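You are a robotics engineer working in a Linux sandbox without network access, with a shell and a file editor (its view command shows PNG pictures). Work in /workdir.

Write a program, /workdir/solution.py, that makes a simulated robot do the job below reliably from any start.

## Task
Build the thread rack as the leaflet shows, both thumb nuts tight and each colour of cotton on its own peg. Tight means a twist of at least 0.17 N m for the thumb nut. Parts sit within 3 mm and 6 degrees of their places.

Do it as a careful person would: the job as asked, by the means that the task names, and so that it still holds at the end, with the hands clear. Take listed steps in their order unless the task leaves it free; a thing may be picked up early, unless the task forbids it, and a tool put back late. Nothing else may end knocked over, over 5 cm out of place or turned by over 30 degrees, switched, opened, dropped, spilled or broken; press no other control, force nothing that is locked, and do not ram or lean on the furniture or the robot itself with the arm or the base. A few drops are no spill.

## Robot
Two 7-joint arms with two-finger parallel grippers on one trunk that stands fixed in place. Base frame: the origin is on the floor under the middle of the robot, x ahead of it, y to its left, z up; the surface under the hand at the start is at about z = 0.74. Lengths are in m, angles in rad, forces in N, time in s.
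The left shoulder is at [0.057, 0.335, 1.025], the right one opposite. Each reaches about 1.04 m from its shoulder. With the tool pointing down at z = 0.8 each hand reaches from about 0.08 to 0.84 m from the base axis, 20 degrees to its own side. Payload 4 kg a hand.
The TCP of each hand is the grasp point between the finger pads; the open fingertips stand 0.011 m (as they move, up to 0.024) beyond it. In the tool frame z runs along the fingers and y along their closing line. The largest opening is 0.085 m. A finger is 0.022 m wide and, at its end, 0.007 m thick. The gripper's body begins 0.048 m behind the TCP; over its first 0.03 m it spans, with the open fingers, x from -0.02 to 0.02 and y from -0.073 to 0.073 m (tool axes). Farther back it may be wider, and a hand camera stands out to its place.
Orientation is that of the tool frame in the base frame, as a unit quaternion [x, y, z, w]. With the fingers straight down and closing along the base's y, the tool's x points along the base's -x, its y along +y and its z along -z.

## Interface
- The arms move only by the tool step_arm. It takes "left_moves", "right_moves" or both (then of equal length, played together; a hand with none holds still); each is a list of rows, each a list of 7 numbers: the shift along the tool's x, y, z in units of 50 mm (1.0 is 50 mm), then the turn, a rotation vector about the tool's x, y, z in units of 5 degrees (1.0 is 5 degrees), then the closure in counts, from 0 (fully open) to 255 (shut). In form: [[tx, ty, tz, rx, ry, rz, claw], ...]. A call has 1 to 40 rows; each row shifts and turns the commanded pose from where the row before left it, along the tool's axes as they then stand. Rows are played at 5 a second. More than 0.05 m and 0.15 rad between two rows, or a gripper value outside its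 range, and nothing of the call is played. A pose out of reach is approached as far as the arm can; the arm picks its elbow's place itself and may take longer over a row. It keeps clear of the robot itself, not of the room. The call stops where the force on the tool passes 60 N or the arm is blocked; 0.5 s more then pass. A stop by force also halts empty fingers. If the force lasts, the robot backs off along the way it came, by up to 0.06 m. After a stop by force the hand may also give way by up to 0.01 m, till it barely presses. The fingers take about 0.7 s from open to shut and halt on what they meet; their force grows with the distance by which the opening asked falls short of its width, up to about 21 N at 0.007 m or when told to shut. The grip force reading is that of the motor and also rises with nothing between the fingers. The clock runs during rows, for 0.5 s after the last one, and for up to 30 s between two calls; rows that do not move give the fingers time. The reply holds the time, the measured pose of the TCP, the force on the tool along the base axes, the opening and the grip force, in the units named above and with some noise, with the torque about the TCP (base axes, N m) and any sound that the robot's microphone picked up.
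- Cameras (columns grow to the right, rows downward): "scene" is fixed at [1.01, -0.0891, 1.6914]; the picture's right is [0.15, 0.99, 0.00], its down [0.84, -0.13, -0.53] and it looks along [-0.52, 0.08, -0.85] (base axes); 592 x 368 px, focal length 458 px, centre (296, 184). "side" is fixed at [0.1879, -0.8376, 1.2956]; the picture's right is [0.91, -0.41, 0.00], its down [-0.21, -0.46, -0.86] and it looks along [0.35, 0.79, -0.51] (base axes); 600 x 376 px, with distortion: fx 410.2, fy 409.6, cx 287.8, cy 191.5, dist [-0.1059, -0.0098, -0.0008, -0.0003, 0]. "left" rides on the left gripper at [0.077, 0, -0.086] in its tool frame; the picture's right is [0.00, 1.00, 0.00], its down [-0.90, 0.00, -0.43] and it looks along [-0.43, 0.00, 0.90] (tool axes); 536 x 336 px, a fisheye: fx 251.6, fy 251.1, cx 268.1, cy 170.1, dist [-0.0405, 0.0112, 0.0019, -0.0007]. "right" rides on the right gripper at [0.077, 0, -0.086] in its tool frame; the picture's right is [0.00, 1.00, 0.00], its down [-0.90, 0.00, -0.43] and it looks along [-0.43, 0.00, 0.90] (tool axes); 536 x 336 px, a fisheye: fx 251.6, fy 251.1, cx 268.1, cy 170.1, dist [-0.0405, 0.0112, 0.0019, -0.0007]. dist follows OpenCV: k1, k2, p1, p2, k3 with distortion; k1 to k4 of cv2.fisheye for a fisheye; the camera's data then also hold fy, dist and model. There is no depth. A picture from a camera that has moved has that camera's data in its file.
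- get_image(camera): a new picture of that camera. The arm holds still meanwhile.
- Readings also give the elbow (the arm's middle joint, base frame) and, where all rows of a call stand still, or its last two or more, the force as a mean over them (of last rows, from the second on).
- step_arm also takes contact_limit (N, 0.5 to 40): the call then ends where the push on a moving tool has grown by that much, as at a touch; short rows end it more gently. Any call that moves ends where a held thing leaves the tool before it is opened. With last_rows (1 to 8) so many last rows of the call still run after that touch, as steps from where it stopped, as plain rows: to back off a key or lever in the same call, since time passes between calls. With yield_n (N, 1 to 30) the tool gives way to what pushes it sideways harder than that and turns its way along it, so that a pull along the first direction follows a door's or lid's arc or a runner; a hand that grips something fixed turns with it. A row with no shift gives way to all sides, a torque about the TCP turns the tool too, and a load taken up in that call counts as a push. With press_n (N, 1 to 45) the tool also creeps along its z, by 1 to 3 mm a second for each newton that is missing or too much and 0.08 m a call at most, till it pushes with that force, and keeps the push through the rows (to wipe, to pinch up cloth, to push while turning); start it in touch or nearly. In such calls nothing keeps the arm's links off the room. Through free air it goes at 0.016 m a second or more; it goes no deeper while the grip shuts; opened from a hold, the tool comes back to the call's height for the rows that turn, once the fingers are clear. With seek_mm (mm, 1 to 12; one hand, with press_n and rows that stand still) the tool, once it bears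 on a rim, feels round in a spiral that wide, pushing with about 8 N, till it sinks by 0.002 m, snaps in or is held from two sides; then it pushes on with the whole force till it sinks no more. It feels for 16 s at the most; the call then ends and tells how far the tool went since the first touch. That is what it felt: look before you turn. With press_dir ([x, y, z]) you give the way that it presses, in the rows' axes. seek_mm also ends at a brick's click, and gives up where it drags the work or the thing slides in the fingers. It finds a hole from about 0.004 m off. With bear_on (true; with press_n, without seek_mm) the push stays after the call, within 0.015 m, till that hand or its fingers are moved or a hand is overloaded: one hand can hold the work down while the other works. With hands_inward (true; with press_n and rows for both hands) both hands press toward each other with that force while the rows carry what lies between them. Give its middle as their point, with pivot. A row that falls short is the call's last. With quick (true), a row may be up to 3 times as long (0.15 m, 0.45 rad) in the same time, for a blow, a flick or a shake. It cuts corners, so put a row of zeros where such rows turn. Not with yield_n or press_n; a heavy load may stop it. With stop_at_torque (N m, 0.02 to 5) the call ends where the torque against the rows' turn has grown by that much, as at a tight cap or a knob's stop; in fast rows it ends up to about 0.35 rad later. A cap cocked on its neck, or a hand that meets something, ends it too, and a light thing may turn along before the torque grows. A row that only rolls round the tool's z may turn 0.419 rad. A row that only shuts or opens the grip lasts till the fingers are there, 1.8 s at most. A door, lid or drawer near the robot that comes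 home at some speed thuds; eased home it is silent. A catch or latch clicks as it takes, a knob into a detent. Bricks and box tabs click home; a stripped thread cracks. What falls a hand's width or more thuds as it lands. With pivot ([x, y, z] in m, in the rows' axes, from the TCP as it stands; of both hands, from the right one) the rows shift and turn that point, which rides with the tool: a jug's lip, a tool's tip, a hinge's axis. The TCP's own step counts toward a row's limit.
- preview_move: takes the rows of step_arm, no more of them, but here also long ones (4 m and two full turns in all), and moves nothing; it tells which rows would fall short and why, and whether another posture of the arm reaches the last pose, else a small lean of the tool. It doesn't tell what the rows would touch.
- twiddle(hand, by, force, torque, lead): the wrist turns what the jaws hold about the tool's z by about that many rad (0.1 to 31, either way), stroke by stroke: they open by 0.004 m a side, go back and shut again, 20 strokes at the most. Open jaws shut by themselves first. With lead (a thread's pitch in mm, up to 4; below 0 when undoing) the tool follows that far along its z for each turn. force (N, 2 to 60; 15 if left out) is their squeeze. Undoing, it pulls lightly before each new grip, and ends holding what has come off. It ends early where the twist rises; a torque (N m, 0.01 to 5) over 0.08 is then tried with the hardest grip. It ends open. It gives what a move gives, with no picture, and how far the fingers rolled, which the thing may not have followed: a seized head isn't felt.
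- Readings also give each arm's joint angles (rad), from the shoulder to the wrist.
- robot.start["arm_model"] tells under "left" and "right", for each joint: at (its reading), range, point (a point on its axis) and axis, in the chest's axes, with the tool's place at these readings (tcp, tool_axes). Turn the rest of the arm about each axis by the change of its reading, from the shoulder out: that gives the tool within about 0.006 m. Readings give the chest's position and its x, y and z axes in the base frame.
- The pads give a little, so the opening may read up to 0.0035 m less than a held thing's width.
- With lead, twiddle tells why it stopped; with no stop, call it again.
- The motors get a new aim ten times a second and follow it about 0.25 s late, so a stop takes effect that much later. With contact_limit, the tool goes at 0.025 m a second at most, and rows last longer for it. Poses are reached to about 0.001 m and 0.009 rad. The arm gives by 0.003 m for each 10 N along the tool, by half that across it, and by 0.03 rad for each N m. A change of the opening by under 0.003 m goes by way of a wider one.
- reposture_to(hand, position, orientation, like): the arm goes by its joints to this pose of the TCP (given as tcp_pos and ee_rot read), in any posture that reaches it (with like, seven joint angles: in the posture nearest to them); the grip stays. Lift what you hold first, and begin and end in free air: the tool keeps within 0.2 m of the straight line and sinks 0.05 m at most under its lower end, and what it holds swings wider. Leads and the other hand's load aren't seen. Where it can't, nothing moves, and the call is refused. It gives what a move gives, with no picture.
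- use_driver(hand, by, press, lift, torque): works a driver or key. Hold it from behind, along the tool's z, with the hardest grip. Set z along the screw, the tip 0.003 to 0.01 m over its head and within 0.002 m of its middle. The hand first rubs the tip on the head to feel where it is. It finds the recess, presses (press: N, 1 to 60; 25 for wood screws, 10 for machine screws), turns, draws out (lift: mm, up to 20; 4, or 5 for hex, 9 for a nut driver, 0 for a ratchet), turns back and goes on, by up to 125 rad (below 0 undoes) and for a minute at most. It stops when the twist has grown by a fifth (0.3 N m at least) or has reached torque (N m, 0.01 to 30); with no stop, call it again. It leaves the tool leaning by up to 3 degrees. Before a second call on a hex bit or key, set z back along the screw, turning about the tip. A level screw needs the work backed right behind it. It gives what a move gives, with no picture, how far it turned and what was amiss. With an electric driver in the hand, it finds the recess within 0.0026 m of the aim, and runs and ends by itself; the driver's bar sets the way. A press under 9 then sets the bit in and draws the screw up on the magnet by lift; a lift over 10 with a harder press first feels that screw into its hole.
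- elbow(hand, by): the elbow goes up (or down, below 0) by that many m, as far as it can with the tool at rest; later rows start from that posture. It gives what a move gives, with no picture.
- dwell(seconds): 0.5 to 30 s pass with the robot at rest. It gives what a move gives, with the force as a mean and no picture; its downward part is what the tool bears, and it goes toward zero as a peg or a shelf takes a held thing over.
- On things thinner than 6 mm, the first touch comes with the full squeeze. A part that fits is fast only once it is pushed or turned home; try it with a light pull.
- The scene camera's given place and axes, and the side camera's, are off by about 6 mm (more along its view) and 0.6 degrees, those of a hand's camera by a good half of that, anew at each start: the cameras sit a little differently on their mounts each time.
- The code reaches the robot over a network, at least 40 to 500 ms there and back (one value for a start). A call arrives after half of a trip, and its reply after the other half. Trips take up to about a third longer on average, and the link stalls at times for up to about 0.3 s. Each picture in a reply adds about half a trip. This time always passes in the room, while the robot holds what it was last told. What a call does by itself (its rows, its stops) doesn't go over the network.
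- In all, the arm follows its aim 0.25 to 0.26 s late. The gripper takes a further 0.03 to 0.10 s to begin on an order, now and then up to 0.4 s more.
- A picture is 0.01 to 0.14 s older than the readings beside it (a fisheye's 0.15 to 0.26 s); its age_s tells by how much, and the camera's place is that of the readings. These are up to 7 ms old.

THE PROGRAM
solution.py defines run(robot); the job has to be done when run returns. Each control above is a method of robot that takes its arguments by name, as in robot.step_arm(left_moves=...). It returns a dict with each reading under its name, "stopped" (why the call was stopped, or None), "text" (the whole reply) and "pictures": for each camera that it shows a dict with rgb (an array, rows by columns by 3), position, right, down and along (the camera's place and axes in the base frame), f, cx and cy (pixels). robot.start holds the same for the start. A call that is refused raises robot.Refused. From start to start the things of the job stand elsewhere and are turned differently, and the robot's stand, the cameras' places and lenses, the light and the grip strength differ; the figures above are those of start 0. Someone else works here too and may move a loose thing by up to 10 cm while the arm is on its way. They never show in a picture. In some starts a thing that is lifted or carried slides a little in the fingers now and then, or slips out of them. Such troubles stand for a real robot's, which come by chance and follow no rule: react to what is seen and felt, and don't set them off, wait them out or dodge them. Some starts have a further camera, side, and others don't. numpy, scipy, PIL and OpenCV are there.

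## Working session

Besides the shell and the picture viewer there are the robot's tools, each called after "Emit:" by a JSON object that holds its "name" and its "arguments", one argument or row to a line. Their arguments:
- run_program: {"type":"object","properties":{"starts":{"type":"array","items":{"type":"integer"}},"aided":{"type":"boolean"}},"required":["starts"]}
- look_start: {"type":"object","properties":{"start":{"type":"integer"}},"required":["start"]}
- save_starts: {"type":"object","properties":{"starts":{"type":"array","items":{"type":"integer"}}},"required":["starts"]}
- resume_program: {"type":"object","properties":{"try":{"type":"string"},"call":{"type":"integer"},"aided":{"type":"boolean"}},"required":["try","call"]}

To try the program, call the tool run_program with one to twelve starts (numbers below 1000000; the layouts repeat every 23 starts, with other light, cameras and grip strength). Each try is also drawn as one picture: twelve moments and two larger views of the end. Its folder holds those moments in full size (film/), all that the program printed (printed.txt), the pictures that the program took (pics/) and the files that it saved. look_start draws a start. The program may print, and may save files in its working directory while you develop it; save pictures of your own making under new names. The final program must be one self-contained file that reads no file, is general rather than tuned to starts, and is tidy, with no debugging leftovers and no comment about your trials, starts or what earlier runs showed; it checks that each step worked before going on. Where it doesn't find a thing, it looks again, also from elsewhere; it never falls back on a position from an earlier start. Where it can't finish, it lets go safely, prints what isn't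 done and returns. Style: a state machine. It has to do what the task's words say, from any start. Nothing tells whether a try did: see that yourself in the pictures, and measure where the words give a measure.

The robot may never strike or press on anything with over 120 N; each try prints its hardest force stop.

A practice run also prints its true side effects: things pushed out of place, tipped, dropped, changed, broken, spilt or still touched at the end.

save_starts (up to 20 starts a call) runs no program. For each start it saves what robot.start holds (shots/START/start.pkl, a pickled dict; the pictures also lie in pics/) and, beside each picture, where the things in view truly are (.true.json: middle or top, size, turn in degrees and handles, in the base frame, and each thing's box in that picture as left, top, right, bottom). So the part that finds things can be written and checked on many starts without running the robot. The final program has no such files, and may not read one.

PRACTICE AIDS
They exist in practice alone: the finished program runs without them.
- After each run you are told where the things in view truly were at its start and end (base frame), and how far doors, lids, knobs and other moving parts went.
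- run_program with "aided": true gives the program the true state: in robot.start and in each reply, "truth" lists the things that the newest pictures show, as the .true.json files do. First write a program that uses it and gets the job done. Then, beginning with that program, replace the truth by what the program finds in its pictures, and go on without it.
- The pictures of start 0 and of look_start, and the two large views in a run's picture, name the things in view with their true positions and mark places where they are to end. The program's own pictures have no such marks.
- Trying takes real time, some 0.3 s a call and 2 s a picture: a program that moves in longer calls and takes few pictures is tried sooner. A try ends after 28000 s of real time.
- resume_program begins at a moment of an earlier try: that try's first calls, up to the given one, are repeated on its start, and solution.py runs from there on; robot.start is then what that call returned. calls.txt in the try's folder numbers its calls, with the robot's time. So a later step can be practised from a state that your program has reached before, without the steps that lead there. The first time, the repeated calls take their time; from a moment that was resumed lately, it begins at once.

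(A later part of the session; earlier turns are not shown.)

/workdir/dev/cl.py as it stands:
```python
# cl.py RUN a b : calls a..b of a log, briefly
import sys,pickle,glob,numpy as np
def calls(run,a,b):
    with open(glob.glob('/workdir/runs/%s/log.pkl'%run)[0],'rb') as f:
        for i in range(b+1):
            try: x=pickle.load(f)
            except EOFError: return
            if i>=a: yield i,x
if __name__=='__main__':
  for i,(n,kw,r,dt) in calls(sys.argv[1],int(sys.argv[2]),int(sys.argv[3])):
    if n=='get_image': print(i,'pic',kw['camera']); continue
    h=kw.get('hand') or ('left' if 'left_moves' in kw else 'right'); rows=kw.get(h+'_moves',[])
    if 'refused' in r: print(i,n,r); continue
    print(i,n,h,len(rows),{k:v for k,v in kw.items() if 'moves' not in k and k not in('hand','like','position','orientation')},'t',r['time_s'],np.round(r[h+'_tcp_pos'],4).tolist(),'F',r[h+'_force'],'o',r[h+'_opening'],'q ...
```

```bash
cd /workdir && cat src/34_finding* && cat dev/s4.py && cat dev/s3.py
```

```text
def overlap(one, other, share=0.04):
    """Whether two things would stand in the same place."""
    if np.linalg.norm(one.centre - other.centre) > one.shape.size + other.shape.size:
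        return False
    if len(one.shape.core) > len(other.shape.core):
        one, other = other, one
    inside = apply(inverse(other.pose) @ one.pose, one.shape.core)
    return np.mean(other.shape.body.distance(as_balls(inside)) < 0) > share


def behind(thing, other):
    x, _, z = apply(inverse(other.pose), thing.centre)
    return other.shape is LEAFLET and abs(x) < 0.21 and z < 5 * MM


def best_of(candidates, count, known, least):
    """The best candidates that stand clear of one another and of the known things."""
    chosen = []
    for candidate in sorted(candidates, key=lambda thing: -thing.score):
        if len(chosen) < count and candidate.score >= least \
                and not any(overlap(candidate, other) for other in [*known, *chosen]):
            chosen.append(candidate)
    return chosen


def find_layout(views):
    """The leaflet, the base, the boards and the sides in their slots, as far as distant views show them."""
    sweep, found = Sweep(views, box((120, 1150), (-1000, 1000), (0, 1)), 4 * MM), []
    for shape, count in ((LEAFLET, 1), (BASE, 1), (BOARD, 2)):
        candidates = [fit(thing, views, found, LEVEL, (6, 4, 3))
                      for thing in sweep.propose(shape, RESTS[shape][0], 5 * count)]
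        found += best_of(candidates, count, found, 0.38)
    if found:
        adjust(found, views, found, (4, 3, 2))
    slots = [board.pose @ end @ level_frame((x * MM, 0, 6 * MM), yaw) for board in found if board.shape is BOARD
             for end in BOARD.symmetries for x in KIT_SLOTS for yaw in (0, np.pi)]
    return found + best_of([fit(Thing(SIDE, pose), views, found, LEVEL, (4, 3, 2)) for pose in slots], 2, [], 0.3)


def area_round(points, margin):
    """The smallest level rectangle round the points, widened by the margin, with its x the long way."""
    centre, size, degrees = cv2.minAreaRect(np.asarray(points)[:, :2].astype(np.float32, order="C"))
    pose = level_frame([*centre, TABLE + 0.02], np.radians(degrees) + (size[1] > size[0]) * np.pi / 2)
    return Solid(pose, np.array([max(size) / 2 + margin, min(size) / 2 + margin, 0.1]))


def raster(area, spacing):
    """Points that cover the area, row by row to and fro."""
    xs, ys = (np.linspace(-half, half, 2 + int(2 * half / spacing)) for half in area.half[:2])
    return apply(area.pose, [(x, y, 0) for row, x in enumerate(xs) for y in (ys[::-1] if row % 2 else ys)])


def views_on(point, views, count):
    """The views that show the point best."""
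    def remoteness(view):
        pixel = view.project(point)
        if not view.frames(pixel, 12) or not view.free[int(pixel[1]), int(pixel[0])]:
            return np.inf
        return np.linalg.norm(view.pose[:3, 3] - point)

    return [view for view in sorted(views, key=remoteness)[:count] if remoteness(view) < np.inf]


def underside(thing, others):
    """The thing's gap to whatever could bear it, the table included; below 0 where it cuts into something."""
    points = apply(thing.pose, np.vstack([thing.shape.corners, thing.shape.edges[:, :3]]))
    near = Solids([solid for other in others if other is not thing and other.shape is not LEAFLET for solid in other.solids])
    return min(points[:, 2].min() - TABLE, near.distance(as_balls(points)).min())


def settle(thing, views, others):
    """Sets the thing squarely on the table, a board or the base, if the pictures bear that out as well."""
    up = thing.pose[2, :3]
    square = np.round(up) if thing.shape.turns < 24 or abs(up[2]) > 0.5 else unit(up * [1, 1, 0])
    if up @ square < np.cos(0.2) or np.linalg.norm(square) > 1.01:
        return thing
    level = Thing(thing.shape, thing.pose)
    nudge([level], level.centre, np.r_[0, 0, 0, np.cross(thing.pose[:3, :3] @ square, Z)])
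    heights = TABLE + np.array([*LEVELS, 6] if thing.shape is SIDE else LEVELS) * MM
    lowest = apply(level.pose, thing.shape.corners)[:, 2].min()
    height = heights[np.argmin(np.abs(heights - lowest))]
    if abs(height - lowest) < 4.5 * MM:
        level.pose = thing.shape.resting(level.pose, height)
        fit(level, views, [other for other in others if other is not thing], LEVEL, (2, 2))
        if level.score > thing.score - 0.04 - 0.015 * max(height - lowest, 0) / MM:
            thing.pose, thing.score = level.pose, level.score
    return thing


def is_doubtful(thing, views):
    """Whether a loose thing lies askew, suits the pictures poorly or has hardly been seen from near by."""
    near = [view for view in views_on(thing.centre, views, 3) if np.linalg.norm(view.pose[:3, 3] - thing.centre) < 0.4]
    return thing.score < 0.5 or len(near) < 3 or abs(np.sin(2 * tilt_of(thing.pose))) * thing.shape.size > 4 * MM


def hollow(nut, views, others):
    """From 1 where the nut's hole shows dark as it should to -1 where it does not; 0 where it faces away."""
    contrasts = []
    for view in views:
        hole, collar = (colours_of(nut, np.c_[radius * MM * AROUND, np.tile(-Z, (16, 1))], view, others)
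                        for radius in (1, 5.5))
        if len(hole) and len(collar):
            contrasts.append(np.median(collar) - np.median(hole))
    return np.clip(np.median(contrasts) / 0.2 - 1, -1, 1) if contrasts else 0.0


def is_borne(thing, others):
    """Whether the thing stands over the table or on another thing, without cutting into any."""
    foot = np.r_[thing.centre[:2], apply(thing.pose, thing.shape.corners)[:, 2].min() - MM]
    solids = Solids([solid for other in others if other is not thing for solid in other.solids])
    return (foot[2] < TABLE or solids.distance(as_balls([foot]))[0] < 0) and underside(thing, others) > -2 * MM


def tumbled(nut, views, others):
    """The nut in the attitude that suits the pictures best; its outline says little, so lying flat is preferred."""
    def merit(trial):
        return trial.score + 0.2 * hollow(trial, views, others)

    sight = np.mean([view.pose[:3, 3] for view in views], axis=0) - nut.centre
    flat = [Thing(NUT, rest) for rest in lying(NUT, UPRIGHT + UPSIDE_DOWN, LEVELS) for _ in range(2)]
    for trial, share in zip(flat, itertools.cycle((0, 1))):
        way = nut.centre - trial.centre
        trial.pose = shifted(trial.pose, (way - share * sight * way[2] / sight[2]) * [1, 1, 0])
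    flat = [trial for trial in flat if is_borne(fit(trial, views, others, LEVEL, (4, 2, 2)), others)]
    askew = [Thing(NUT, frame(nut.centre) @ attitude @ frame(-NUT.middle))
             for attitude in orientations(np.arange(5) * np.pi / 5, 8, 1)]
    askew = max((fit(trial, views, others, reaches=(3, 2)) for trial in [*askew, Thing(NUT, nut.pose)]), key=merit)
    fit(askew, views, others, reaches=(2, 2))
    note("tumbled", [(round(merit(t), 2), int(t.centre[2] / MM), int(np.degrees(tilt_of(t.pose)))) for t in [*sorted(flat, key=merit)[-2:], askew]], nut.centre / MM)  # DBG
    doubt = 0.15 if abs(askew.pose[2, 2]) > 0.97 else 0.07
    return max([*flat, askew], key=lambda trial: merit(trial) - doubt * (trial is askew))


def mark_slots(things):
    """Gives the board in which the sides stand its slots."""
    for board, side in itertools.product(things, repeat=2):
        x, y, _ = apply(inverse(board.pose), side.centre)
        if board.shape is BOARD and side.shape is SIDE and abs(x) < 0.15 and abs(y) < 0.02:
            board.shape, board.pose = SLOTTED, board.pose @ BOARD.symmetries[int(x < 0)]


def find_pins(views, known):
    """The pins on one half of the board that has no slots."""
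    return best_of([fit(Thing(PINS, board.pose @ end), views_on(apply(board.pose @ end, PINS.middle), views, 8), known, LEVEL, (2,))
                    for board in known if board.shape is BOARD for end in BOARD.symmetries], 1, [], 0.3)


def round_about(thing):
    """Guesses for a thing that may only have been nudged: as it was, and leaning either way if it is a side."""
    leans = (0, -0.09, 0.09, -0.18, 0.18, -0.27, 0.27) if thing.shape is SIDE else (0,)
    return [Thing(thing.shape, thing.pose @ turn(lean * Y)) for lean in leans]


def find(shape, count, sweep, known, guesses, doubtful):
    """Up to so many things of this shape; the guesses and the likelier ways of lying are tried first."""
    def proposals(rest):
        fresh = (thing for thing in sweep.propose(shape, rest, 30 + 5 * count)
                 if not any(overlap(thing, other, 0.25) or behind(thing, other) for other in known + sure))
        return itertools.islice(fresh, 4 + count - len(sure))

    candidates, sure = [], []
    for index, rest in enumerate(RESTS[shape]):
        for thing in [*guesses * (index == 0), *proposals(rest)]:
            views = views_on(thing.centre, sweep.views, 6)
            if fit(thing, views, known, reaches=(4, 2)).score < 0.3 or not looks_right(thing, views, known):
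                continue
            if shape is not NUT:
                candidates.append(settle(fit(thing, views, known, reaches=(3, 2)), views, known))
            elif not any(overlap(thing, other) for other in candidates):
                candidates.append(tumbled(thing, views, known))
        candidates = [thing for thing in candidates if abs(underside(thing, known)) < 3.5 * MM
                      and not any(behind(thing, other) for other in known)]
        sure = best_of(candidates, count, known, 0.42 if shape is NUT else 0.52)
        if len(sure) == count:
            break
    return best_of(candidates, count, known, 0.3) if doubtful else sure
from s3 import *
PAIR=Shape("pair",[Solid(shifted(s.pose,x*MM*X),s.half,s.round,s.domed) for x in (-28.5,28.5) for s in SIDE.solids],spacing=9)
for d in sorted(glob.glob('/workdir/runs/02[02]_*')+glob.glob('/workdir/runs/019_*'))[int(sys.argv[1])::2]:
    run=d.split('/')[-1]; V=lookouts(run)
    job=sol.restore([s for s in states(run) if s[1]=='choose'][0][3],None); true=np.mean([t.centre for t in job.rig.all(SIDE)],axis=0)
    B=job.rig.all(SLOTTED)
    rel=np.degrees(wrapped(yaw_of(B[0].pose)-yaw_of(job.rig.all(SIDE)[0].pose))) if B else None
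    sweep=Sweep(V, box((120, 1150), (-1000, 1000), (0, 1)), 4 * MM); t0=time.time()
    P=sweep.propose(PAIR,lying(PAIR,UPRIGHT,[6])[0],8); t1=time.time()
    for t in P: fit(t,V,[],LEVEL,(6,4,3))
    print(run,'%.0f'%rel,'%.1f %.1f'%(t1-t0,time.time()-t1),' '.join('%.2f/%d%s'%(t.score,t.seen,'*' if np.linalg.norm(t.centre-true)<.008 else '') for t in P),flush=True)
# layout finder on the lookout views of runs
from vt import *
from logs import *
from cl import calls
sol.note=lambda *a:None
def lookouts(run):
    import os,pickle
    p='/workdir/dev/cache/lo_%s.pkl'%run
    if not os.path.exists(p):
        out=[]; last=None
        for i,(n,kw,r,dt) in calls(run,0,60):
            if n=='get_image': out.append((kw['camera'],r['pictures'][kw['camera']],last[kw['camera']+'_opening']))
            elif 'refused' not in r: last=r
            if len(out)==10: break
        pickle.dump(out,open(p,'wb'))
    cams={'left':Camera(),'right':Camera()}
    return [View(p,cams[h],o) for h,p,o in pickle.load(open(p,'rb'))]
if __name__=='__main__':
    V=lookouts(sys.argv[1]); T=find_layout(V)
    for t in T: print(desc(t))
    b=max((t for t in T if t.shape is BOARD),key=lambda t:-t.centre[1])
    grid([draw(v,T,s=2.2,crop=(b.centre,95)) for v in views_on(b.centre,V,6)],3)
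```

```bash
cd /workdir && cat src/00_head* src/01_dbg* src/10_solids* src/20_parts*
```

```text
"""Builds the thread rack of the leaflet with two arms.

The hand cameras are calibrated on the holes of the kit, every part is found by fitting its
model to the edges in the pictures, and every grasp is chosen for reach and clearance.
A state machine (class Job) takes the leaflet's steps in order and checks each one.
"""
import contextlib
import functools
import itertools
from dataclasses import dataclass

import cv2
import numpy as np
from numpy.linalg import inv as inverse
from scipy import ndimage
from scipy.linalg import block_diag
from scipy.optimize import least_squares, linear_sum_assignment
from scipy.spatial.transform import Rotation

cv2.setNumThreads(1)

MM = 0.001
X, Y, Z = np.eye(3)


class Trouble(Exception):
    """A step did not work out; the state machine decides how to go on."""


class Blocked(Trouble):
    """A hand cannot get where it should; nothing has been touched."""


class Missing(Trouble):
    """No part that could serve is known."""


# ---------------------------------------------------------------- geometry

def unit(v):
    v = np.asarray(v, float)
    return v / np.maximum(np.linalg.norm(v, axis=-1, keepdims=True), 1e-12)


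def frame(origin=(0, 0, 0), axes=None):
    pose = np.eye(4)
    pose[:3, 3] = origin
    if axes is not None:
        pose[:3, :3] = axes
    return pose


def turn(vector):
    return frame(axes=cv2.Rodrigues(np.asarray(vector, float))[0])


def frame_zx(origin, z, x):
    """The pose with this z axis whose x axis is nearest to x."""
    z = unit(z)
    y = unit(np.cross(z, x))
    return frame(origin, np.column_stack([np.cross(y, z), y, z]))


def level_frame(origin, yaw):
    return frame(origin) @ turn(yaw * Z)


def apply(pose, points):
    return np.asarray(points) @ pose[:3, :3].T + pose[:3, 3]


def shifted(pose, by):
    return frame(pose[:3, 3] + by, pose[:3, :3])


def rotation_vector(pose):
    return Rotation.from_matrix(pose[:3, :3]).as_rotvec()


def gap(a, b):
    """Distance and angle between two poses."""
    cosine = (np.trace(a[:3, :3].T @ b[:3, :3]) - 1) / 2
    return np.linalg.norm(a[:3, 3] - b[:3, 3]), np.arccos(np.clip(cosine, -1, 1))


def between(a, b, share):
    pose = a @ turn(share * rotation_vector(inverse(a) @ b))
    pose[:3, 3] = a[:3, 3] + share * (b[:3, 3] - a[:3, 3])
    return pose


def heading(angle):
    return np.array([np.cos(angle), np.sin(angle), 0.0])


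def yaw_of(pose):
    return np.arctan2(pose[1, 0], pose[0, 0])


def tilt_of(pose):
    return np.arccos(np.clip(pose[2, 2], -1, 1))


def wrapped(angle):
    return (angle + np.pi) % (2 * np.pi) - np.pi


def across(direction):
    """Some unit vector at right angles to the direction."""
    return unit(np.cross(direction, X if abs(direction[0]) < 0.8 else Y))


def orientations(tilts, bearings, rolls):
    """Orientations whose z leans from straight down by the tilts."""
    return np.array([turn(tilt * heading(2 * np.pi * bearing / bearings)) @ turn(np.pi * Y)
                     @ turn(2 * np.pi * roll / rolls * Z)
                     for tilt in tilts for bearing in range(bearings if tilt else 1) for roll in range(rolls)])
np.set_printoptions(precision=1, suppress=True, linewidth=250)  # DBG
CLOCK = [0, 0, 0]  # DBG
def note(*words):  # DBG
    print("%6.1f c%d p%d" % tuple(CLOCK), *[("%.2f" % w if isinstance(w, (float, np.floating)) else w) for w in words], file=open("notes.txt", "a"))  # DBG
def deviation(a, b, axes=np.eye(4), shape=None):  # DBG
    middle = np.zeros(3) if shape is None else shape.middle  # DBG
    return np.r_[(apply(b, middle) - apply(a, middle)) @ axes[:3, :3] / MM, np.degrees(rotation_vector(b @ inverse(a))) @ axes[:3, :3]]  # DBG

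# ---------------------------------------------------------------- solids

@dataclass
class Solid:
    """A box, or a cylinder along its own z; a domed one shows no rim at its top."""
    pose: np.ndarray
    half: np.ndarray
    round: bool = False
    domed: bool = False

    def moved(self, pose):
        return Solid(pose @ self.pose, self.half, self.round)

    def corners(self):
        if self.round:
            ring = [heading(angle) for angle in np.arange(12) * np.pi / 6]
            return apply(self.pose, [(point + end * Z) * self.half for point in ring for end in (-1, 1)])
        return apply(self.pose, np.array(list(itertools.product((-1, 1), repeat=3))) * self.half)

    def balls(self):
        """Balls (x, y, z, radius) that fill it, and its corners as balls of no size."""
        radius = self.half.min()
        spans = [np.linspace(radius - half, half - radius, 1 + int(np.ceil(1.2 * (half - radius) / radius - 0.05)))
                 for half in self.half]
        centres = apply(self.pose, list(itertools.product(*spans)))
        corners = self.corners()[:0 if self.round and radius < 4 * MM else None]
        return np.vstack([np.c_[centres, np.full(len(centres), radius)], np.c_[corners, np.zeros(len(corners))]])


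def box(xs, ys, zs):
    """A box from its ranges in millimetres."""
    ranges = np.sort(np.array([xs, ys, zs], float), axis=1) * MM
    return Solid(frame(ranges.mean(axis=1)), (ranges[:, 1] - ranges[:, 0]) / 2)


def rod(x, y, zs, diameter, domed=False):
    """An upright cylinder, in millimetres."""
    radius = diameter / 2
    solid = box((x - radius, x + radius), (y - radius, y + radius), zs)
    return Solid(solid.pose, solid.half, True, domed)


def strut(start, end, width, thickness):
    """A link between two points (y, z), in millimetres."""
    start, end = np.r_[0, start] * MM, np.r_[0, end] * MM
    half = np.array([width * MM, thickness * MM, np.linalg.norm(end - start) + thickness * MM]) / 2
    return Solid(frame_zx((start + end) / 2, end - start, X), half)


class Solids:
    """Many solids, for questions of distance and of sight."""

    def __init__(self, solids):
        self.axes = np.array([solid.pose[:3, :3] for solid in solids]).reshape(-1, 3, 3)
        self.centres = np.array([solid.pose[:3, 3] for solid in solids]).reshape(-1, 3)
        self.half = np.array([solid.half for solid in solids]).reshape(-1, 3)
        self.round = np.array([solid.round for solid in solids], bool)
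        self.extent = np.einsum("nij,nj->ni", np.abs(self.axes), self.half)

    def distance(self, balls, within=0.04):
        """The gap between each ball (x, y, z, radius) and the nearest solid, up to a limit."""
        result = np.full(len(balls), within)
        low, high = balls[:, :3] - balls[:, 3:] - within, balls[:, :3] + balls[:, 3:] + within
        near = np.all((self.centres + self.extent > low.min(0)) & (self.centres - self.extent < high.max(0)), axis=1)
        order = np.argsort(low[:, 2])
        low, high = low[order].T.copy(), high[order].T.copy()
        for index in np.flatnonzero(near):
            least, most = self.centres[index] - self.extent[index], self.centres[index] + self.extent[index]
            end = np.searchsorted(low[2], most[2])
            close = order[:end][(low[0, :end] < most[0]) & (high[0, :end] > least[0])
                                & (low[1, :end] < most[1]) & (high[1, :end] > least[1])]
            if not len(close):
                continue
            local = (balls[close, :3] - self.centres[index]) @ self.axes[index]
            beyond = np.abs(local) - self.half[index]
            if self.round[index]:
                beyond = np.c_[np.hypot(local[:, 0], local[:, 1]) - self.half[index, 0], beyond[:, 2]]
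            signed = np.linalg.norm(np.maximum(beyond, 0), axis=1) + np.minimum(beyond.max(axis=1), 0)
            result[close] = np.minimum(result[close], signed - balls[close, 3])
        return result

    def hide(self, eye, points, grow=-0.15 * MM):
        """Which points cannot be seen from the eye."""
        rays, towards = unit(points - eye), self.centres - eye
        ranges = np.linalg.norm(points - eye, axis=1)
        along = rays @ towards.T
        size = np.linalg.norm(self.half, axis=1) + 2 * max(grow, 0)
        ray, solid = np.nonzero((np.sum(towards ** 2, axis=1) - along ** 2 < size ** 2)
                                & (along - size < ranges[:, None]))
        start = np.einsum("ni,nij->nj", -towards, self.axes)[solid]
        step = np.einsum("ni,nij->nj", rays[ray], self.axes[solid]) + 1e-12
        half = self.half[solid] + grow
        first, second = (-half - start) / step, (half - start) / step
        enter, leave = np.minimum(first, second).max(axis=1), np.maximum(first, second).min(axis=1)
        flat = np.sum(step[:, :2] ** 2, axis=1)
        middle = -np.sum(start[:, :2] * step[:, :2], axis=1) / flat
        chord = middle ** 2 - (np.sum(start[:, :2] ** 2, axis=1) - half[:, 0] ** 2) / flat
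        chord = np.where(self.round[solid], np.sign(chord) * np.sqrt(np.abs(chord)), np.inf)
        enter, leave = np.maximum(enter, middle - chord), np.minimum(leave, middle + chord)
        hidden = np.zeros(len(points), bool)
        hidden[ray[(enter < leave) & (leave > 0) & (enter < ranges[ray])]] = True
        return hidden


def as_balls(points):
    return np.c_[points, np.zeros(len(points))]


# ---------------------------------------------------------------- the hand

def fingertip(opening):
    """How far the fingertips stand beyond the tool's point."""
    return np.sqrt(0.05715 ** 2 - (opening / 2 - 0.0049) ** 2) - 0.0324


def finger_solids(opening):
    half, tip = opening / 2 / MM, fingertip(opening) / MM
    knuckle = (58 + 0.1 * half, -64 - 0.55 * half)
    finger = [box((-11, 11), (half, half + 7.5), (tip - 38, tip)),
              box((-14, 14), (half, half + 14), (tip - 50, tip - 36)),
              strut((half + 8, tip - 47), (half + 24, tip - 51), 28, 14),
              strut((half + 24, tip - 51), knuckle, 24, 14),
              strut((half + 8, tip - 47), (13, -78), 39, 14)]
    return finger + [solid.moved(turn(np.pi * Z)) for solid in finger]


PALM = [box((-16, 16), (-40, 40), (-100, -58))]
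HOUSING = [rod(0, 0, (-300, -95), 78), box((-56, -30), (-20, 20), (-120, -84)),
           box((65, 100), (-15, 15), (-114, -82)), box((35, 80), (-45, 45), (-170, -128))]


@functools.lru_cache(maxsize=None)
def hand_balls(millimetres):
    """Balls for the hand at this opening, with more to spare the farther they are from the fingertips."""
    balls = np.vstack([solid.balls() for solid in finger_solids(millimetres * MM) + PALM + HOUSING])
    balls[:, 3] += np.clip(-0.06 * balls[:, 2], 0, 5 * MM)
    return balls


# ---------------------------------------------------------------- the kit

class Shape:
    """A kind of thing: its solids, the edges that it shows and the ways in which it can lie."""

    def __init__(self, name, solids, holes=(), spacing=6, turns=1, two_ended=False):
        self.name, self.solids, self.turns = name, solids, turns
        self.body = Solids(solids)
        self.corners = np.vstack([solid.corners() for solid in solids])
        self.middle = (self.corners.min(axis=0) + self.corners.max(axis=0)) / 2
        self.size = np.linalg.norm(self.corners - self.middle, axis=1).max()
        self.symmetries = [turn(2 * np.pi * index / turns * Z) for index in range(turns)]
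        if two_ended:
            flip = frame(self.middle) @ turn(np.pi * X) @ frame(-self.middle)
            self.symmetries += [flip @ symmetry for symmetry in self.symmetries]
        self.symmetries = np.array(self.symmetries)
        edges, flanks = [], []
        for solid in solids:
            if solid.round:
                centre, (radius, _, half) = solid.pose[:3, 3], solid.half
                edges += [self.rim(centre + end * half * Z, radius) for end in ((-1,) if solid.domed else (-1, 1))]
                flanks += [[*(centre + height * Z), radius, side] for height in self.spread(half, min(spacing, 4) * MM)
                           for side in (-1, 1) if height < half - solid.domed * radius]
            else:
                edges += self.box_edges(solid, spacing * MM)
        edges = np.vstack(edges)
        holes = [self.rim(np.array(hole[:3]) * MM, hole[3] / 2 * MM) for hole in holes]
        self.edges = np.vstack([edges[self.is_crease(edges)], *holes])
        self.flanks = np.array(flanks).reshape(-1, 5)

    def balls(self):
        return np.vstack([solid.balls() for solid in self.solids])

    def core(self):
        """Points spread through the inside."""
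        low, high = self.corners.min(axis=0), self.corners.max(axis=0)
        points = np.array(list(itertools.product(*[middle + self.spread(half, max(half / 6, 4 * MM))
                                                   for middle, half in zip(self.middle, (high - low) / 2)])))
        return np.vstack([points[self.body.distance(as_balls(points)) < 0], self.body.centres])

    @staticmethod
    def spread(half, spacing):
        count = max(1, int(round(2 * half / spacing)))
        return (np.arange(count) + 0.5) / count * 2 * half - half

    @staticmethod
    def rim(centre, radius):
        """Rows of point, direction and outward normal round a level circle."""
        count = 12 if radius < 5 * MM else 24
        outward = np.array([heading(angle) for angle in (np.arange(count) + 0.5) * 2 * np.pi / count])
        return np.c_[centre + radius * outward, np.cross(Z, outward), outward]

    def box_edges(self, solid, spacing):
        edges = []
        for along, first, second in ((X, Y, Z), (Y, Z, X), (Z, X, Y)):
            if along @ solid.half < 1.5 * MM:
                continue
            for one, other in itertools.product((-1, 1), repeat=2):
                corner = solid.pose[:3, 3] + (one * first + other * second) * solid.half
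                edges.append([[*(corner + at * along), *along, *first]
                              for at in self.spread(along @ solid.half, spacing)])
        return edges

    def is_crease(self, edges):
        """True edges have one or three of the four quarters round them filled."""
        points, normal = edges[:, :3], edges[:, 6:]
        other = np.cross(edges[:, 3:6], normal)
        filled = sum(self.body.distance(as_balls(points + 0.1 * MM * (a * normal + b * other))) < 0
                     for a, b in itertools.product((-1, 1), repeat=2))
        return filled % 2 == 1

    def outline(self, eye):
        """Points and directions of the edges and outlines that show from the eye, in own axes."""
        axis, radius, side = self.flanks[:, :3], self.flanks[:, 3:4], self.flanks[:, 4:]
        towards = (eye - axis) * [1, 1, 0]
        share = radius / np.maximum(np.linalg.norm(towards, axis=1, keepdims=True), 1e-9)
        sideways = side * np.sqrt(np.maximum(1 - share ** 2, 0)) * np.cross(Z, unit(towards))
        flanks = (axis + radius * (share * unit(towards) + sideways))[share[:, 0] < 0.5]
        points = np.vstack([self.edges[:, :3], flanks])
        directions = np.vstack([self.edges[:, 3:6], np.tile(Z, (len(flanks), 1))])
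        shown = ~self.body.hide(eye, points)
        return points[shown], directions[shown]

    def resting(self, pose, level):
        """The pose moved up or down until the lowest point is at this level."""
        return shifted(pose, (level - apply(pose, self.corners)[:, 2].min()) * Z)


@dataclass(eq=False)
class Thing:
    shape: Shape
    pose: np.ndarray
    score: float = 0.0
    seen: int = 0
    colour: str = ""
    placed: bool = False

    @property
    def centre(self):
        return apply(self.pose, self.shape.middle)

    @property
    def solids(self):
        return [solid.moved(self.pose) for solid in self.shape.solids]

    def __str__(self):
        return f"{self.colour} {self.shape.name}".strip()


TABLE, BOARD_HEIGHT = 0.74, 16 * MM
STEPS = ((-66, 30), (-14, 58), (38, 86))
KIT_SLOTS = (67.5, 124.5)
PEGS = (-66, -22, 22, 66)
SLOT_X, SLOT_FLOOR, SLOT_TOP = 100, 12, 22
STUD_Y, POST_TOP, STUD_TOP = 78, 160, 181
RAIL_TOP, PEG_TOP, DOWEL, BAR_TOP = 12, 38, 19, 10
NUT_HEAD = (6.5, 17.3)

BASE = Shape("base", [
    box((-120, 120), (-100, 100), (0, SLOT_FLOOR)), box((-94.5, 94.5), (-100, 100), (SLOT_FLOOR, SLOT_TOP)),
    *[box((s * 105.5, s * 120), (-100, 100), (SLOT_FLOOR, SLOT_TOP)) for s in (-1, 1)],
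    *[box((s * 94.5, s * 105.5), (t * 90.5, t * 100), (SLOT_FLOOR, SLOT_TOP)) for s in (-1, 1) for t in (-1, 1)],
    box((-85, 85), (-60, 90), (SLOT_TOP, 26)), box((-35, 35), (-98, -84), (SLOT_TOP, 22.6))], spacing=9)
BOARD = Shape("board", [box((-150, 150), (-120, 120), (0, 16))], spacing=10, turns=2)
SLOTTED = Shape("slotted board", [
    box((-150, 150), (-120, 120), (0, 6)), *[box((-150, 150), (t * 90.5, t * 120), (6, 16)) for t in (-1, 1)],
    *[box(span, (-90.5, 90.5), (6, 16)) for span in ((-150, 61.5), (73.5, 118.5), (130.5, 150))]], spacing=10)
PINS = Shape("board's pins", [rod(x, y, (16, 26), 5.6) for x in (6, 64, 122) for y in (-87, -29, 29, 87)])
SIDE = Shape("side", [
    *[box((-5, 5), span, (0, top)) for span, (_, top) in zip(((-90, -40), (-40, 12), (12, 66)), STEPS)],
    box((-5, 5), (66, 90), (0, POST_TOP)),
    *[rod(0, y, (top, top + DOWEL), 5.6, True) for y, top in STEPS], rod(0, STUD_Y, (POST_TOP, STUD_TOP), 5.7)])
RAIL = Shape("rail", [box((-110, 110), (-17, 17), (0, RAIL_TOP)),
                      *[rod(x, 0, (RAIL_TOP, PEG_TOP), 5.6, True) for x in PEGS]],
             holes=[(x, 0, z, 7) for x in (-SLOT_X, SLOT_X) for z in (0, RAIL_TOP)], spacing=7, turns=2)
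BAR = Shape("tie bar", [box((-114, 114), (-11, 11), (0, BAR_TOP))],
            holes=[(x, 0, z, 7) for x in (-SLOT_X, SLOT_X) for z in (0, BAR_TOP)], turns=2, two_ended=True)
REEL = Shape("reel", [rod(0, 0, (0, 5), 26), rod(0, 0, (5, 35), 25.2), rod(0, 0, (35, 40), 26)],
             holes=[(0, 0, z, 7.2) for z in (0, 40)], turns=24, two_ended=True)
NUT = Shape("thumb nut", [rod(0, 0, (0, NUT_HEAD[0]), 15.6), rod(0, 0, NUT_HEAD, 26)], holes=[(0, 0, 0, 5.8)], turns=24)
LEAFLET = Shape("leaflet", [box((-210, 210), (0, 297), (-1, 0))], spacing=12)


def lying(shape, ways, heights):
    """Poses from turns about x and y (degrees) and heights of the lowest point (millimetres)."""
    return [shape.resting(turn(np.radians(pitch) * Y) @ turn(np.radians(roll) * X), TABLE + height * MM)
            for roll, pitch in ways for height in heights]


UPRIGHT, ON_EDGE, UPSIDE_DOWN = [(0, 0)], [(90, 0)], [(180, 0)]
LEVELS = (0, 16, 26)
RESTS = {
    BASE: lying(BASE, UPRIGHT, [0]),
    BOARD: lying(BOARD, UPRIGHT, [0]),
    LEAFLET: lying(LEAFLET, [(60, 0)], [4]),
    SIDE: lying(SIDE, UPRIGHT, (6, 12, *LEVELS)) + lying(SIDE, [(0, 90), (0, -90)], (*LEVELS, 8)),
    RAIL: lying(RAIL, UPRIGHT, (16, 0)) + lying(RAIL, [(0, 6), (27, 0), (14, 0), (12, 5), (-12, 5), (42, 0)], [0])
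    + lying(RAIL, UPRIGHT, [26]) + lying(RAIL, [(90, 0), (135, 0)], LEVELS),
    BAR: lying(BAR, UPRIGHT, (16, 0, 26)) + lying(BAR, [(0, 7), (30, 0), (0, 3), (90, 0)], (0, 16)),
    REEL: lying(REEL, UPRIGHT + ON_EDGE, LEVELS) + lying(REEL, [(55, 0), (72, 0), (30, 0)], (0, 16)),
    NUT: lying(NUT, UPRIGHT + UPSIDE_DOWN, LEVELS) + lying(NUT, [(135, 0), (45, 0), (90, 0)], (0, 16)),
}
```

```bash
cd /workdir && cat src/80_job* src/65_steps*
```

```text
# ---------------------------------------------------------------- the job

KIT = {SIDE: 2, RAIL: 3, BAR: 1, REEL: 12, NUT: 2}
LOOKOUTS = ((0.6, 0.36), (0.1, 0.56), (-0.3, 0.62), (-0.7, 0.45), (0.0, 0.36))
PATIENCE = 8


class Job:
    """The state machine: each state is a method that returns the next state, or None at the end."""

    def __init__(self, robot):
        self.rig = Rig(robot)
        self.rack = Rack(self.rig)
        self.step, self.move, self.stroke = self.rack.steps[0], None, None
        self.views, self.sought, self.amiss = [], None, []

    def run(self, state=None):
        state = state or self.unfold
        while state:
            self.snapshot(state)  # DBG
            try:
                state = state()
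            except Trouble as trouble:
                state = self.recovery(trouble)

    # getting to know the table

    def unfold(self):
        """Brings both arms up and out to the sides, elbows up."""
        for hand in self.rig.hands:
            hand.rise(hand.berth[2, 3])
        for hand in self.rig.hands:
            hand.start_afresh()
            hand.park()
        return self.look_round

    def look_round(self):
        """Finds the large things from high up."""
        rig, again = self.rig, self.step.failures
        rig.floor = TABLE + 0.25
        for hand in rig.hands:
            for bearing, distance in LOOKOUTS:
                hand.go(hand.stance((bearing + 0.15 * np.sin(2 * again)) * hand.side, distance, 1.16, 0.5))
                self.views.append(hand.look())
            hand.park()
        rig.things = find_layout(self.views)
        if not rig.all(BASE) or len(rig.all(BOARD)) < 2 and again < 2:
            raise Trouble("the base and the kit's boards were not all found")
        self.step.part = rig.all(BASE)[0]
        self.step.part.placed, self.sought = True, self.step.part
        rig.floor = TABLE + (0.04 if len(rig.all(SIDE)) == 2 else 0.15)
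        return self.survey

    def tour(self, points, distance=0.27):
        """Views of the points, each by the hand that it suits; views of the same point differ."""
        views = []
        owners = [min(self.rig.hands, key=lambda hand: hand.handicap(point) + 0.3 * (not hand.other.is_parked)) for point in points]
        for hand in sorted(self.rig.hands, key=lambda hand: hand.is_parked):
            views += self.visit(hand, [point for point, owner in zip(points, owners) if owner is hand], distance)
        return views

    def visit(self, hand, points, distance):
        """Views of the points by one hand; a point that it cannot get at is left out."""
        views, earlier = [], []
        for point in points:
            hand.get_ready()
            pose = hand.outlook(point, distance, [pose for seen, pose in earlier if np.allclose(seen, point)])
            if pose is not None:
                earlier.append((point, pose))
                try:
                    hand.go(pose)
                except Blocked as blocked:
                    note("visit", blocked)  # DBG
                    continue
                views.append(hand.look())
        return views

    def survey(self):
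        """Calibrates the cameras on the base and the boards, and finds all the parts."""
        rig = self.rig
        corners = np.vstack([apply(thing.pose, thing.shape.corners) for thing in rig.all(BASE, BOARD)])
        points, views = raster(area_round(corners, 0), 0.15), []
        owners = [min(rig.hands, key=lambda hand: hand.handicap(point)) for point in points]
        for hand in rig.hands[::-1]:
            views += self.visit(hand, [self.step.part.centre] * 6 + [point for point, owner in zip(points, owners) if owner is hand], 0.27)
        adjust(rig.all(BASE, BOARD, SIDE), self.views + views, rig.things)
        balance(views, rig.things)
        mark_slots(rig.things)
        rig.things += find_pins(views, rig.things)
        rig.area = area_round(corners, 0.11)
        self.take_stock(views, rig.area)
        self.views = views
        return self.look_closer

    def look_closer(self):
        """Looks again at the doubtful parts, and all over the table if any are missing."""
        rig = self.rig
        doubtful = [thing for thing in rig.all(RAIL, BAR, REEL, NUT) if is_doubtful(thing, self.views)]
        points = [thing.centre for thing in doubtful for _ in range(2)] + list(self.all_over() if self.missing() else [])
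        if points:
            views = self.views + self.lookout(points)
            rig.things = [thing for thing in rig.things if thing not in doubtful]
            for reel in rig.all(REEL):
                reel.colour = ""
            self.take_stock(views, Solid(rig.area.pose, rig.area.half + 0.03), doubtful)
        rig.ground = np.vstack([apply(thing.pose, thing.shape.middle + 0.9 * (thing.shape.corners - thing.shape.middle))
                                for thing in rig.things if thing.shape is not LEAFLET]) * [1, 1, 0] + TABLE * Z
        rig.floor, self.views, self.step.done = TABLE, [], True
        return self.choose

    def all_over(self):
        """Points that cover the table, other ones each time."""
        area = self.rig.area
        return raster(Solid(area.pose, area.half - 0.06), 0.17) + 0.04 * heading(2.4 * self.step.failures)

    def missing(self):
        held = [hand.load.thing.shape for hand in self.rig.hands if hand.load]
        counts = {shape: count - len(self.rig.all(shape)) - held.count(shape) for shape, count in KIT.items()}
        return {shape: count for shape, count in counts.items() if count}

    def take_stock(self, views, area, guesses=(), doubtful=True):
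        """Strikes off the loose parts that the views no longer show, and finds the missing ones in the area."""
        rig, sweep = self.rig, Sweep(views, area)
        for thing in rig.all(*KIT):
            near = [view for view in views_on(thing.centre, views, 4) if np.linalg.norm(view.pose[:3, 3] - thing.centre) < 0.35]
            if not thing.placed and len(near) > 1 and not confirm(thing, near, rig.things) and thing.seen > 60:
                rig.things.remove(thing)
        for shape, count in self.missing().items():
            found = find(shape, count, sweep, rig.things, [guess for guess in guesses if guess.shape is shape], doubtful)
            rig.things += found
            note("found", shape.name, count, [(round(t.score, 2), (t.centre / MM).astype(int).tolist(), int(np.degrees(tilt_of(t.pose)))) for t in found])  # DBG
        named = {reel.colour for reel in rig.all(REEL)}
        name_colours([reel for reel in rig.all(REEL) if not reel.colour], [name for name in COTTONS if name not in named],
                     views, rig.things)

    def lookout(self, points):
        """Views of the points, taken from high enough to clear a side whose place is not known."""
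        self.rig.floor = TABLE + 0.17 * (SIDE in self.missing() or self.sought.shape is SIDE)
        try:
            return self.tour(points)
        finally:
            self.rig.floor = TABLE

    def search_near(self):
        """Looks for a thing round the place where it was last seen."""
        rig, sought = self.rig, self.sought
        centre = np.r_[sought.centre[:2], TABLE + 0.02]
        around = [centre + 0.07 * heading(self.step.failures + 2 * np.pi * index / 5) for index in range(5)]
        self.views = self.lookout([sought.centre] * 2 + around)
        rig.things = [thing for thing in rig.things if thing is not sought]
        self.take_stock(self.views, Solid(frame(centre), np.array([0.2, 0.2, 0.1])), round_about(sought), doubtful=False)
        return self.search_all if self.missing() else self.choose

    def search_all(self):
        """Looks for what is missing all over the table."""
        area = self.rig.area
        self.take_stock(self.views + self.lookout(self.all_over()), Solid(area.pose, area.half + 0.1), round_about(self.sought))
        self.views = []
        return self.choose

    def search_base(self):
        """Finds the rack again after it has been moved."""
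        rig, base = self.rig, self.rack.base
        riders = [thing for thing in rig.things if thing.placed and thing is not base]
        others = [thing for thing in rig.things if not thing.placed]
        rig.floor = TABLE + 0.16
        views = self.tour([base.centre] * 4, 0.4)
        rig.floor = TABLE
        sweep = Sweep(views, Solid(frame(base.centre), np.array([0.3, 0.3, 0.1])), 3 * MM)
        trials = [Thing(BASE, base.pose), *sweep.propose(BASE, RESTS[BASE][0], 5)]
        found = best_of([fit(trial, views, others, LEVEL) for trial in trials], 1, [], 0.3)
        if not found:
            raise Lost(base)
        change = found[0].pose @ inverse(base.pose)
        for part in (base, *riders):
            part.pose = change @ part.pose
        return self.place if self.move and self.move.hand.load else self.choose

    # building

    def choose(self):
        """Takes the first step of the leaflet that is not done."""
        if self.step.done:
            self.rig.shunned = []
        self.step = next((step for step in self.rack.steps if not step.done), self.rack.steps[-1])
        if self.step.inspect_first or self.step.done:
            return self.inspect
        return self.start_screwing if self.step.part else self.plan

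    def inspect(self):
        """Looks the rack over from several sides, and takes up again a step whose part is out of place."""
        steps = self.rack.steps
        points = [apply(side.goal, np.array([0, y, z]) * MM) for side in steps[1:3]
                  for y, z in ((STUD_Y, POST_TOP), (STUD_Y, POST_TOP), STEPS[1])]
        self.amiss = self.rack.review(self.tour(points, 0.24))
        for step in self.amiss[::-1]:
            if step.shape is not NUT and not any(other.part and step in other.below for other in steps):
                thing, self.step = step.part, step
                step.done, step.part, thing.placed = False, None, False
                raise Lost(thing, "is out of place")
        for step in steps[-2:]:
            if step.done and self.rack.stands_high(step):
                step.done, self.step = False, step
                raise Trouble(f"the {step.name} stands too high")
        self.step.inspect_first = False
        return self.finish if self.step.done else self.choose

    def plan(self):
        step = self.step
        things = [thing for thing in self.rig.all(step.shape) if not thing.placed and thing.colour == step.colour]
        if not things:
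            raise Missing(f"no {step.name} is in sight")
        alike = [other for other in self.rack.steps if (other.shape, other.colour) == (step.shape, step.colour)]
        self.move = plan(self.rig, things, [other.goal for other in alike if not other.part])
        if self.move is None:
            raise Missing(f"no way was found to carry the {step.name}")
        note("plan", step.name, self.move.hand.name, self.move.cost, "pitch", np.degrees(np.pi - tilt_of(self.move.grasp)), "grip", (inverse(self.move.thing.pose) @ self.move.grasp)[:3, 3] / MM, "from", self.move.thing.centre / MM, "stop", None if self.move.stop is None else self.move.stop[:3, 3] / MM)  # DBG
        return self.pick

    def pick(self):
        if not take(self.move):
            return self.plan
        return self.place if self.move.stop is None else self.stop_over

    def stop_over(self):
        """Sets the part down so that it can be taken in a better hold."""
        set_down(self.move.hand, self.move.stop)
        self.step.failures += 0.5
        return self.plan

    def place(self):
        Fitting(self.rack, self.move.hand, self.step).run()
        return self.check

    def check(self):
        """Lets go of the part and sees that it sits in its place."""
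        rack, step, thing = self.rack, self.step, self.move.thing
        if not (rack.accept(step, thing, [release(self.move.hand)], 0.45)
                or rack.accept(step, thing, self.tour([thing.centre] * 3), 0.33)):
            raise Lost(thing, "does not sit in its place")
        step.done = step.shape is not NUT
        return self.choose

    def start_screwing(self):
        """Chooses how to turn the nut, and takes the open fingers down round it."""
        step = self.step
        stroke = cheapest(stroke for hand in self.rig.hands for stroke in strokes_of(hand, step))
        if stroke is None:
            raise Trouble(f"no hand can turn the {step.name}")
        hand, first = stroke.hand, stroke.angles[:1]
        note("stroke", hand.name, stroke.cost, np.degrees(stroke.angles[[0, -1]]), "pitch", np.degrees(np.pi - tilt_of(stroke.grip)), stroke.grip[:3, 3] / MM)  # DBG
        approach(hand, stroke.poses(first)[0], NUT_JAWS, step.part)
        self.rack.locate([hand.look()], step)
        self.stroke = stroke
        if not reach_down(hand, stroke.poses(first)[0]):
            raise Trouble(f"the fingers did not get round the {step.name}")
        return self.run_down

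    def run_down(self):
        """Runs the nut down the free part of its thread with a light grip."""
        stroke, resisted_before = self.stroke, False
        while self.step.misses(self.step.part.pose)[0, 2] > 0.3 * MM:
            angle, resisted = stroke.turn_nut(NUT_JAWS[0] - 4 * MM, SNUG, stroke.angles, **stroke.brisk)
            stroke.sink(THREAD * max(angle, 0.5) / (2 * np.pi))
            stroke.swing_back()
            if resisted and resisted_before:
                break
            resisted_before = resisted
        return self.tighten

    def tighten(self):
        """Turns the nut slowly with a firm grip, till it resists a fresh grip from the start."""
        stroke, turned, resisted_before = self.stroke, 0.0, False
        stroke.sink(NUT_TRAVEL)
        self.rack.remember(self.step)
        while turned < 10 * np.pi:
            angle, resisted = stroke.turn_nut(0, FIRM, stroke.angles[:10], turning=0.07)
            if resisted and resisted_before and angle < 0.7:
                return self.wrench
            stroke.swing_back()
            turned, resisted_before = turned + max(angle, 1), resisted
        raise Trouble(f"the {self.step.name} turns without getting tight")

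    def wrench(self):
        """Gives the nut its last twist, by steps that end without the recoil of a torque stop."""
        twists = []
        for twist in itertools.islice(self.stroke.twists(), 12):
            twists.append(twist)
            if twist > TIGHT:
                break
        if max(twists) < FIRM and np.mean(twists[-6:]) < FIRM / 2:
            raise Trouble(f"the {self.step.name} is not tight yet")
        self.step.done = True
        return self.leave_nut

    def leave_nut(self):
        stroke, self.stroke = self.stroke, None
        let_go(stroke.hand, NUT_JAWS)
        return self.choose

    # troubles, and the end

    def recovery(self, trouble):
        """The state that deals with a trouble."""
        print(f"{self.step.name}: {trouble}")
        note("TROUBLE", trouble)  # DBG
        rig, hand = self.rig, self.move and self.move.hand
        rig.shunned, rig.attempt = rig.shunned + rig.attempt, []
        self.step.failures += 1
        if self.step.failures > PATIENCE:
            return self.finish
        if not self.rack.steps[0].done:
            return self.look_round
        if self.stroke:
            return self.leave_nut
        if hand and hand.load and not is_gripping(hand, hand.load.jaws):
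            return self.mind_load
        if isinstance(trouble, Lost) and trouble.thing.shape is BASE:
            return self.search_base
        if hand and hand.load:
            return self.unload
        if isinstance(trouble, Lost):
            self.sought = trouble.thing
            return self.search_near
        return self.search_all if isinstance(trouble, Missing) else self.choose

    def mind_load(self):
        """Finds out whether the load has fallen out of the fingers or has only twisted in them."""
        hand = self.move.hand
        hand.shut()
        if hand.opening > 1.5 * MM:
            hand.load.jaws = hand.opening + np.array([0, 10 * MM])
            return self.unload
        self.sought, hand.load = hand.load.below(hand.pose), None
        return self.search_near

    def unload(self):
        """Sets down the part that could not be placed, so that it can be taken anew."""
        set_down(self.move.hand, nearest_rest(self.move.hand))
        return self.choose

    def finish(self):
        """Lets go, takes the hands clear and tells how the job stands."""
        for hand in sorted(self.rig.hands, key=lambda hand: hand.is_parked):
            try:
                if self.stroke:
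                    self.leave_nut()
                if hand.load and hand.opening > 1.5 * MM:
                    self.unload()
            except Trouble as trouble:
                print(trouble)
            try:
                hand.park()
            except Trouble as trouble:
                print(trouble)
        left = [step.name for step in self.rack.steps if not step.done or step in self.amiss]
        print("Not done, or not in place: " + ", ".join(left) if left else "The rack is built and both thumb nuts are tight.")
        return None


def run(robot):
    Job(robot).run()


# ---------------------------------------------------------------- the leaflet's steps

@dataclass
class Joint:
    """How a kind of part meets the rack, in millimetres of the rack's axes.

    Its ends go in one after the other; each is aimed by its inset toward the part's middle,
    and goes in where it misses its opening by less than its window.
    """
    ends: np.ndarray
    depth: float
    windows: tuple = ((1.1, 1.1), (1.1, 1.1))
    insets: tuple = (0, 0)


NUT_TRAVEL = 6.5 * MM
ONE_END, TWO_ENDS = np.zeros((1, 3)), np.array([-SLOT_X * X, SLOT_X * X])
JOINTS = {SIDE: Joint(np.array([-90 * Y, 90 * Y]), SLOT_TOP - SLOT_FLOOR, ((0.55, 4), (4, 0.8)), (3, 0.5)),
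          RAIL: Joint(TWO_ENDS, DOWEL), REEL: Joint(ONE_END, PEG_TOP - RAIL_TOP),
          BAR: Joint(TWO_ENDS, STUD_TOP - POST_TOP), NUT: Joint(ONE_END, STUD_TOP - POST_TOP - BAR_TOP)}


@dataclass(eq=False)
class Step:
    """One part of the rack: it goes to a point (millimetres) of the part below, or midway between two."""
    name: str
    shape: Shape
    below: tuple = ()
    point: tuple = (0, 0, 0)
    colour: str = ""
    part: Thing = None
    seat: np.ndarray = None
    done: bool = False
    failures: int = 0
    inspect_first: bool = False

    @property
    def goal(self):
        poses = [step.part.pose @ frame(np.array(self.point) * MM) for step in self.below]
        if len(poses) == 1:
            return poses[0]
        left, right = (pose[:3, 3] for pose in poses)
        return frame_zx((left + right) / 2, Z, right - left)

    def matched(self, pose):
        """The same placing of the part, with its axes as near to the goal's as its symmetry allows."""
        poses = pose @ self.shape.symmetries
        return poses[np.argmax(np.einsum("nij,ij->n", poses[:, :3, :3], self.goal[:3, :3]))]

    def misses(self, pose):
        """By how much each end of the part at this pose misses its place, in the goal's axes."""
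        ends = JOINTS[self.shape].ends * MM
        return apply(inverse(self.goal) @ self.matched(pose), ends) - ends

    def is_met_by(self, pose):
        """Whether the part at this pose is in its place, or a nut on its thread.

        A part that has missed its opening stands high or well aside, so its height is judged most strictly.
        """
        misses = self.misses(pose)
        return (misses[:, 2].max() < 2.5 * MM + (self.shape is NUT) * (NUT_TRAVEL + 1.5 * MM)
                and np.linalg.norm(misses[:, :2], axis=1).max() < 4.5 * MM
                and tilt_of(self.matched(pose)) < (0.25 if self.shape in (RAIL, BAR) else 0.1))


def leaflet_steps():
    base = Step("base", BASE)
    sides = [Step(f"{name} side", SIDE, (base,), (x, 0, SLOT_FLOOR)) for name, x in (("left", -SLOT_X), ("right", SLOT_X))]
    rails = [Step(f"{name} rail", RAIL, tuple(sides), (0, y, top)) for name, (y, top) in zip(("bottom", "middle", "top"), STEPS)]
    rows = (("white", "grey", "brown", "black"), ("green", "teal", "blue", "purple"), ("red", "orange", "yellow", "pink"))
    reels = [Step(f"{colour} reel", REEL, (rail,), (x, 0, RAIL_TOP), colour)
             for rail, colours in zip(rails[::-1], rows) for colour, x in zip(colours, PEGS)]
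    bar = Step("tie bar", BAR, tuple(sides), (0, STUD_Y, POST_TOP))
    nuts = [Step(f"{side.name.split()[0]} thumb nut", NUT, (side,), (0, STUD_Y, POST_TOP + BAR_TOP)) for side in sides]
    rails[0].inspect_first = bar.inspect_first = True
    return [base, *sides, *rails, *reels, bar, *nuts]
```

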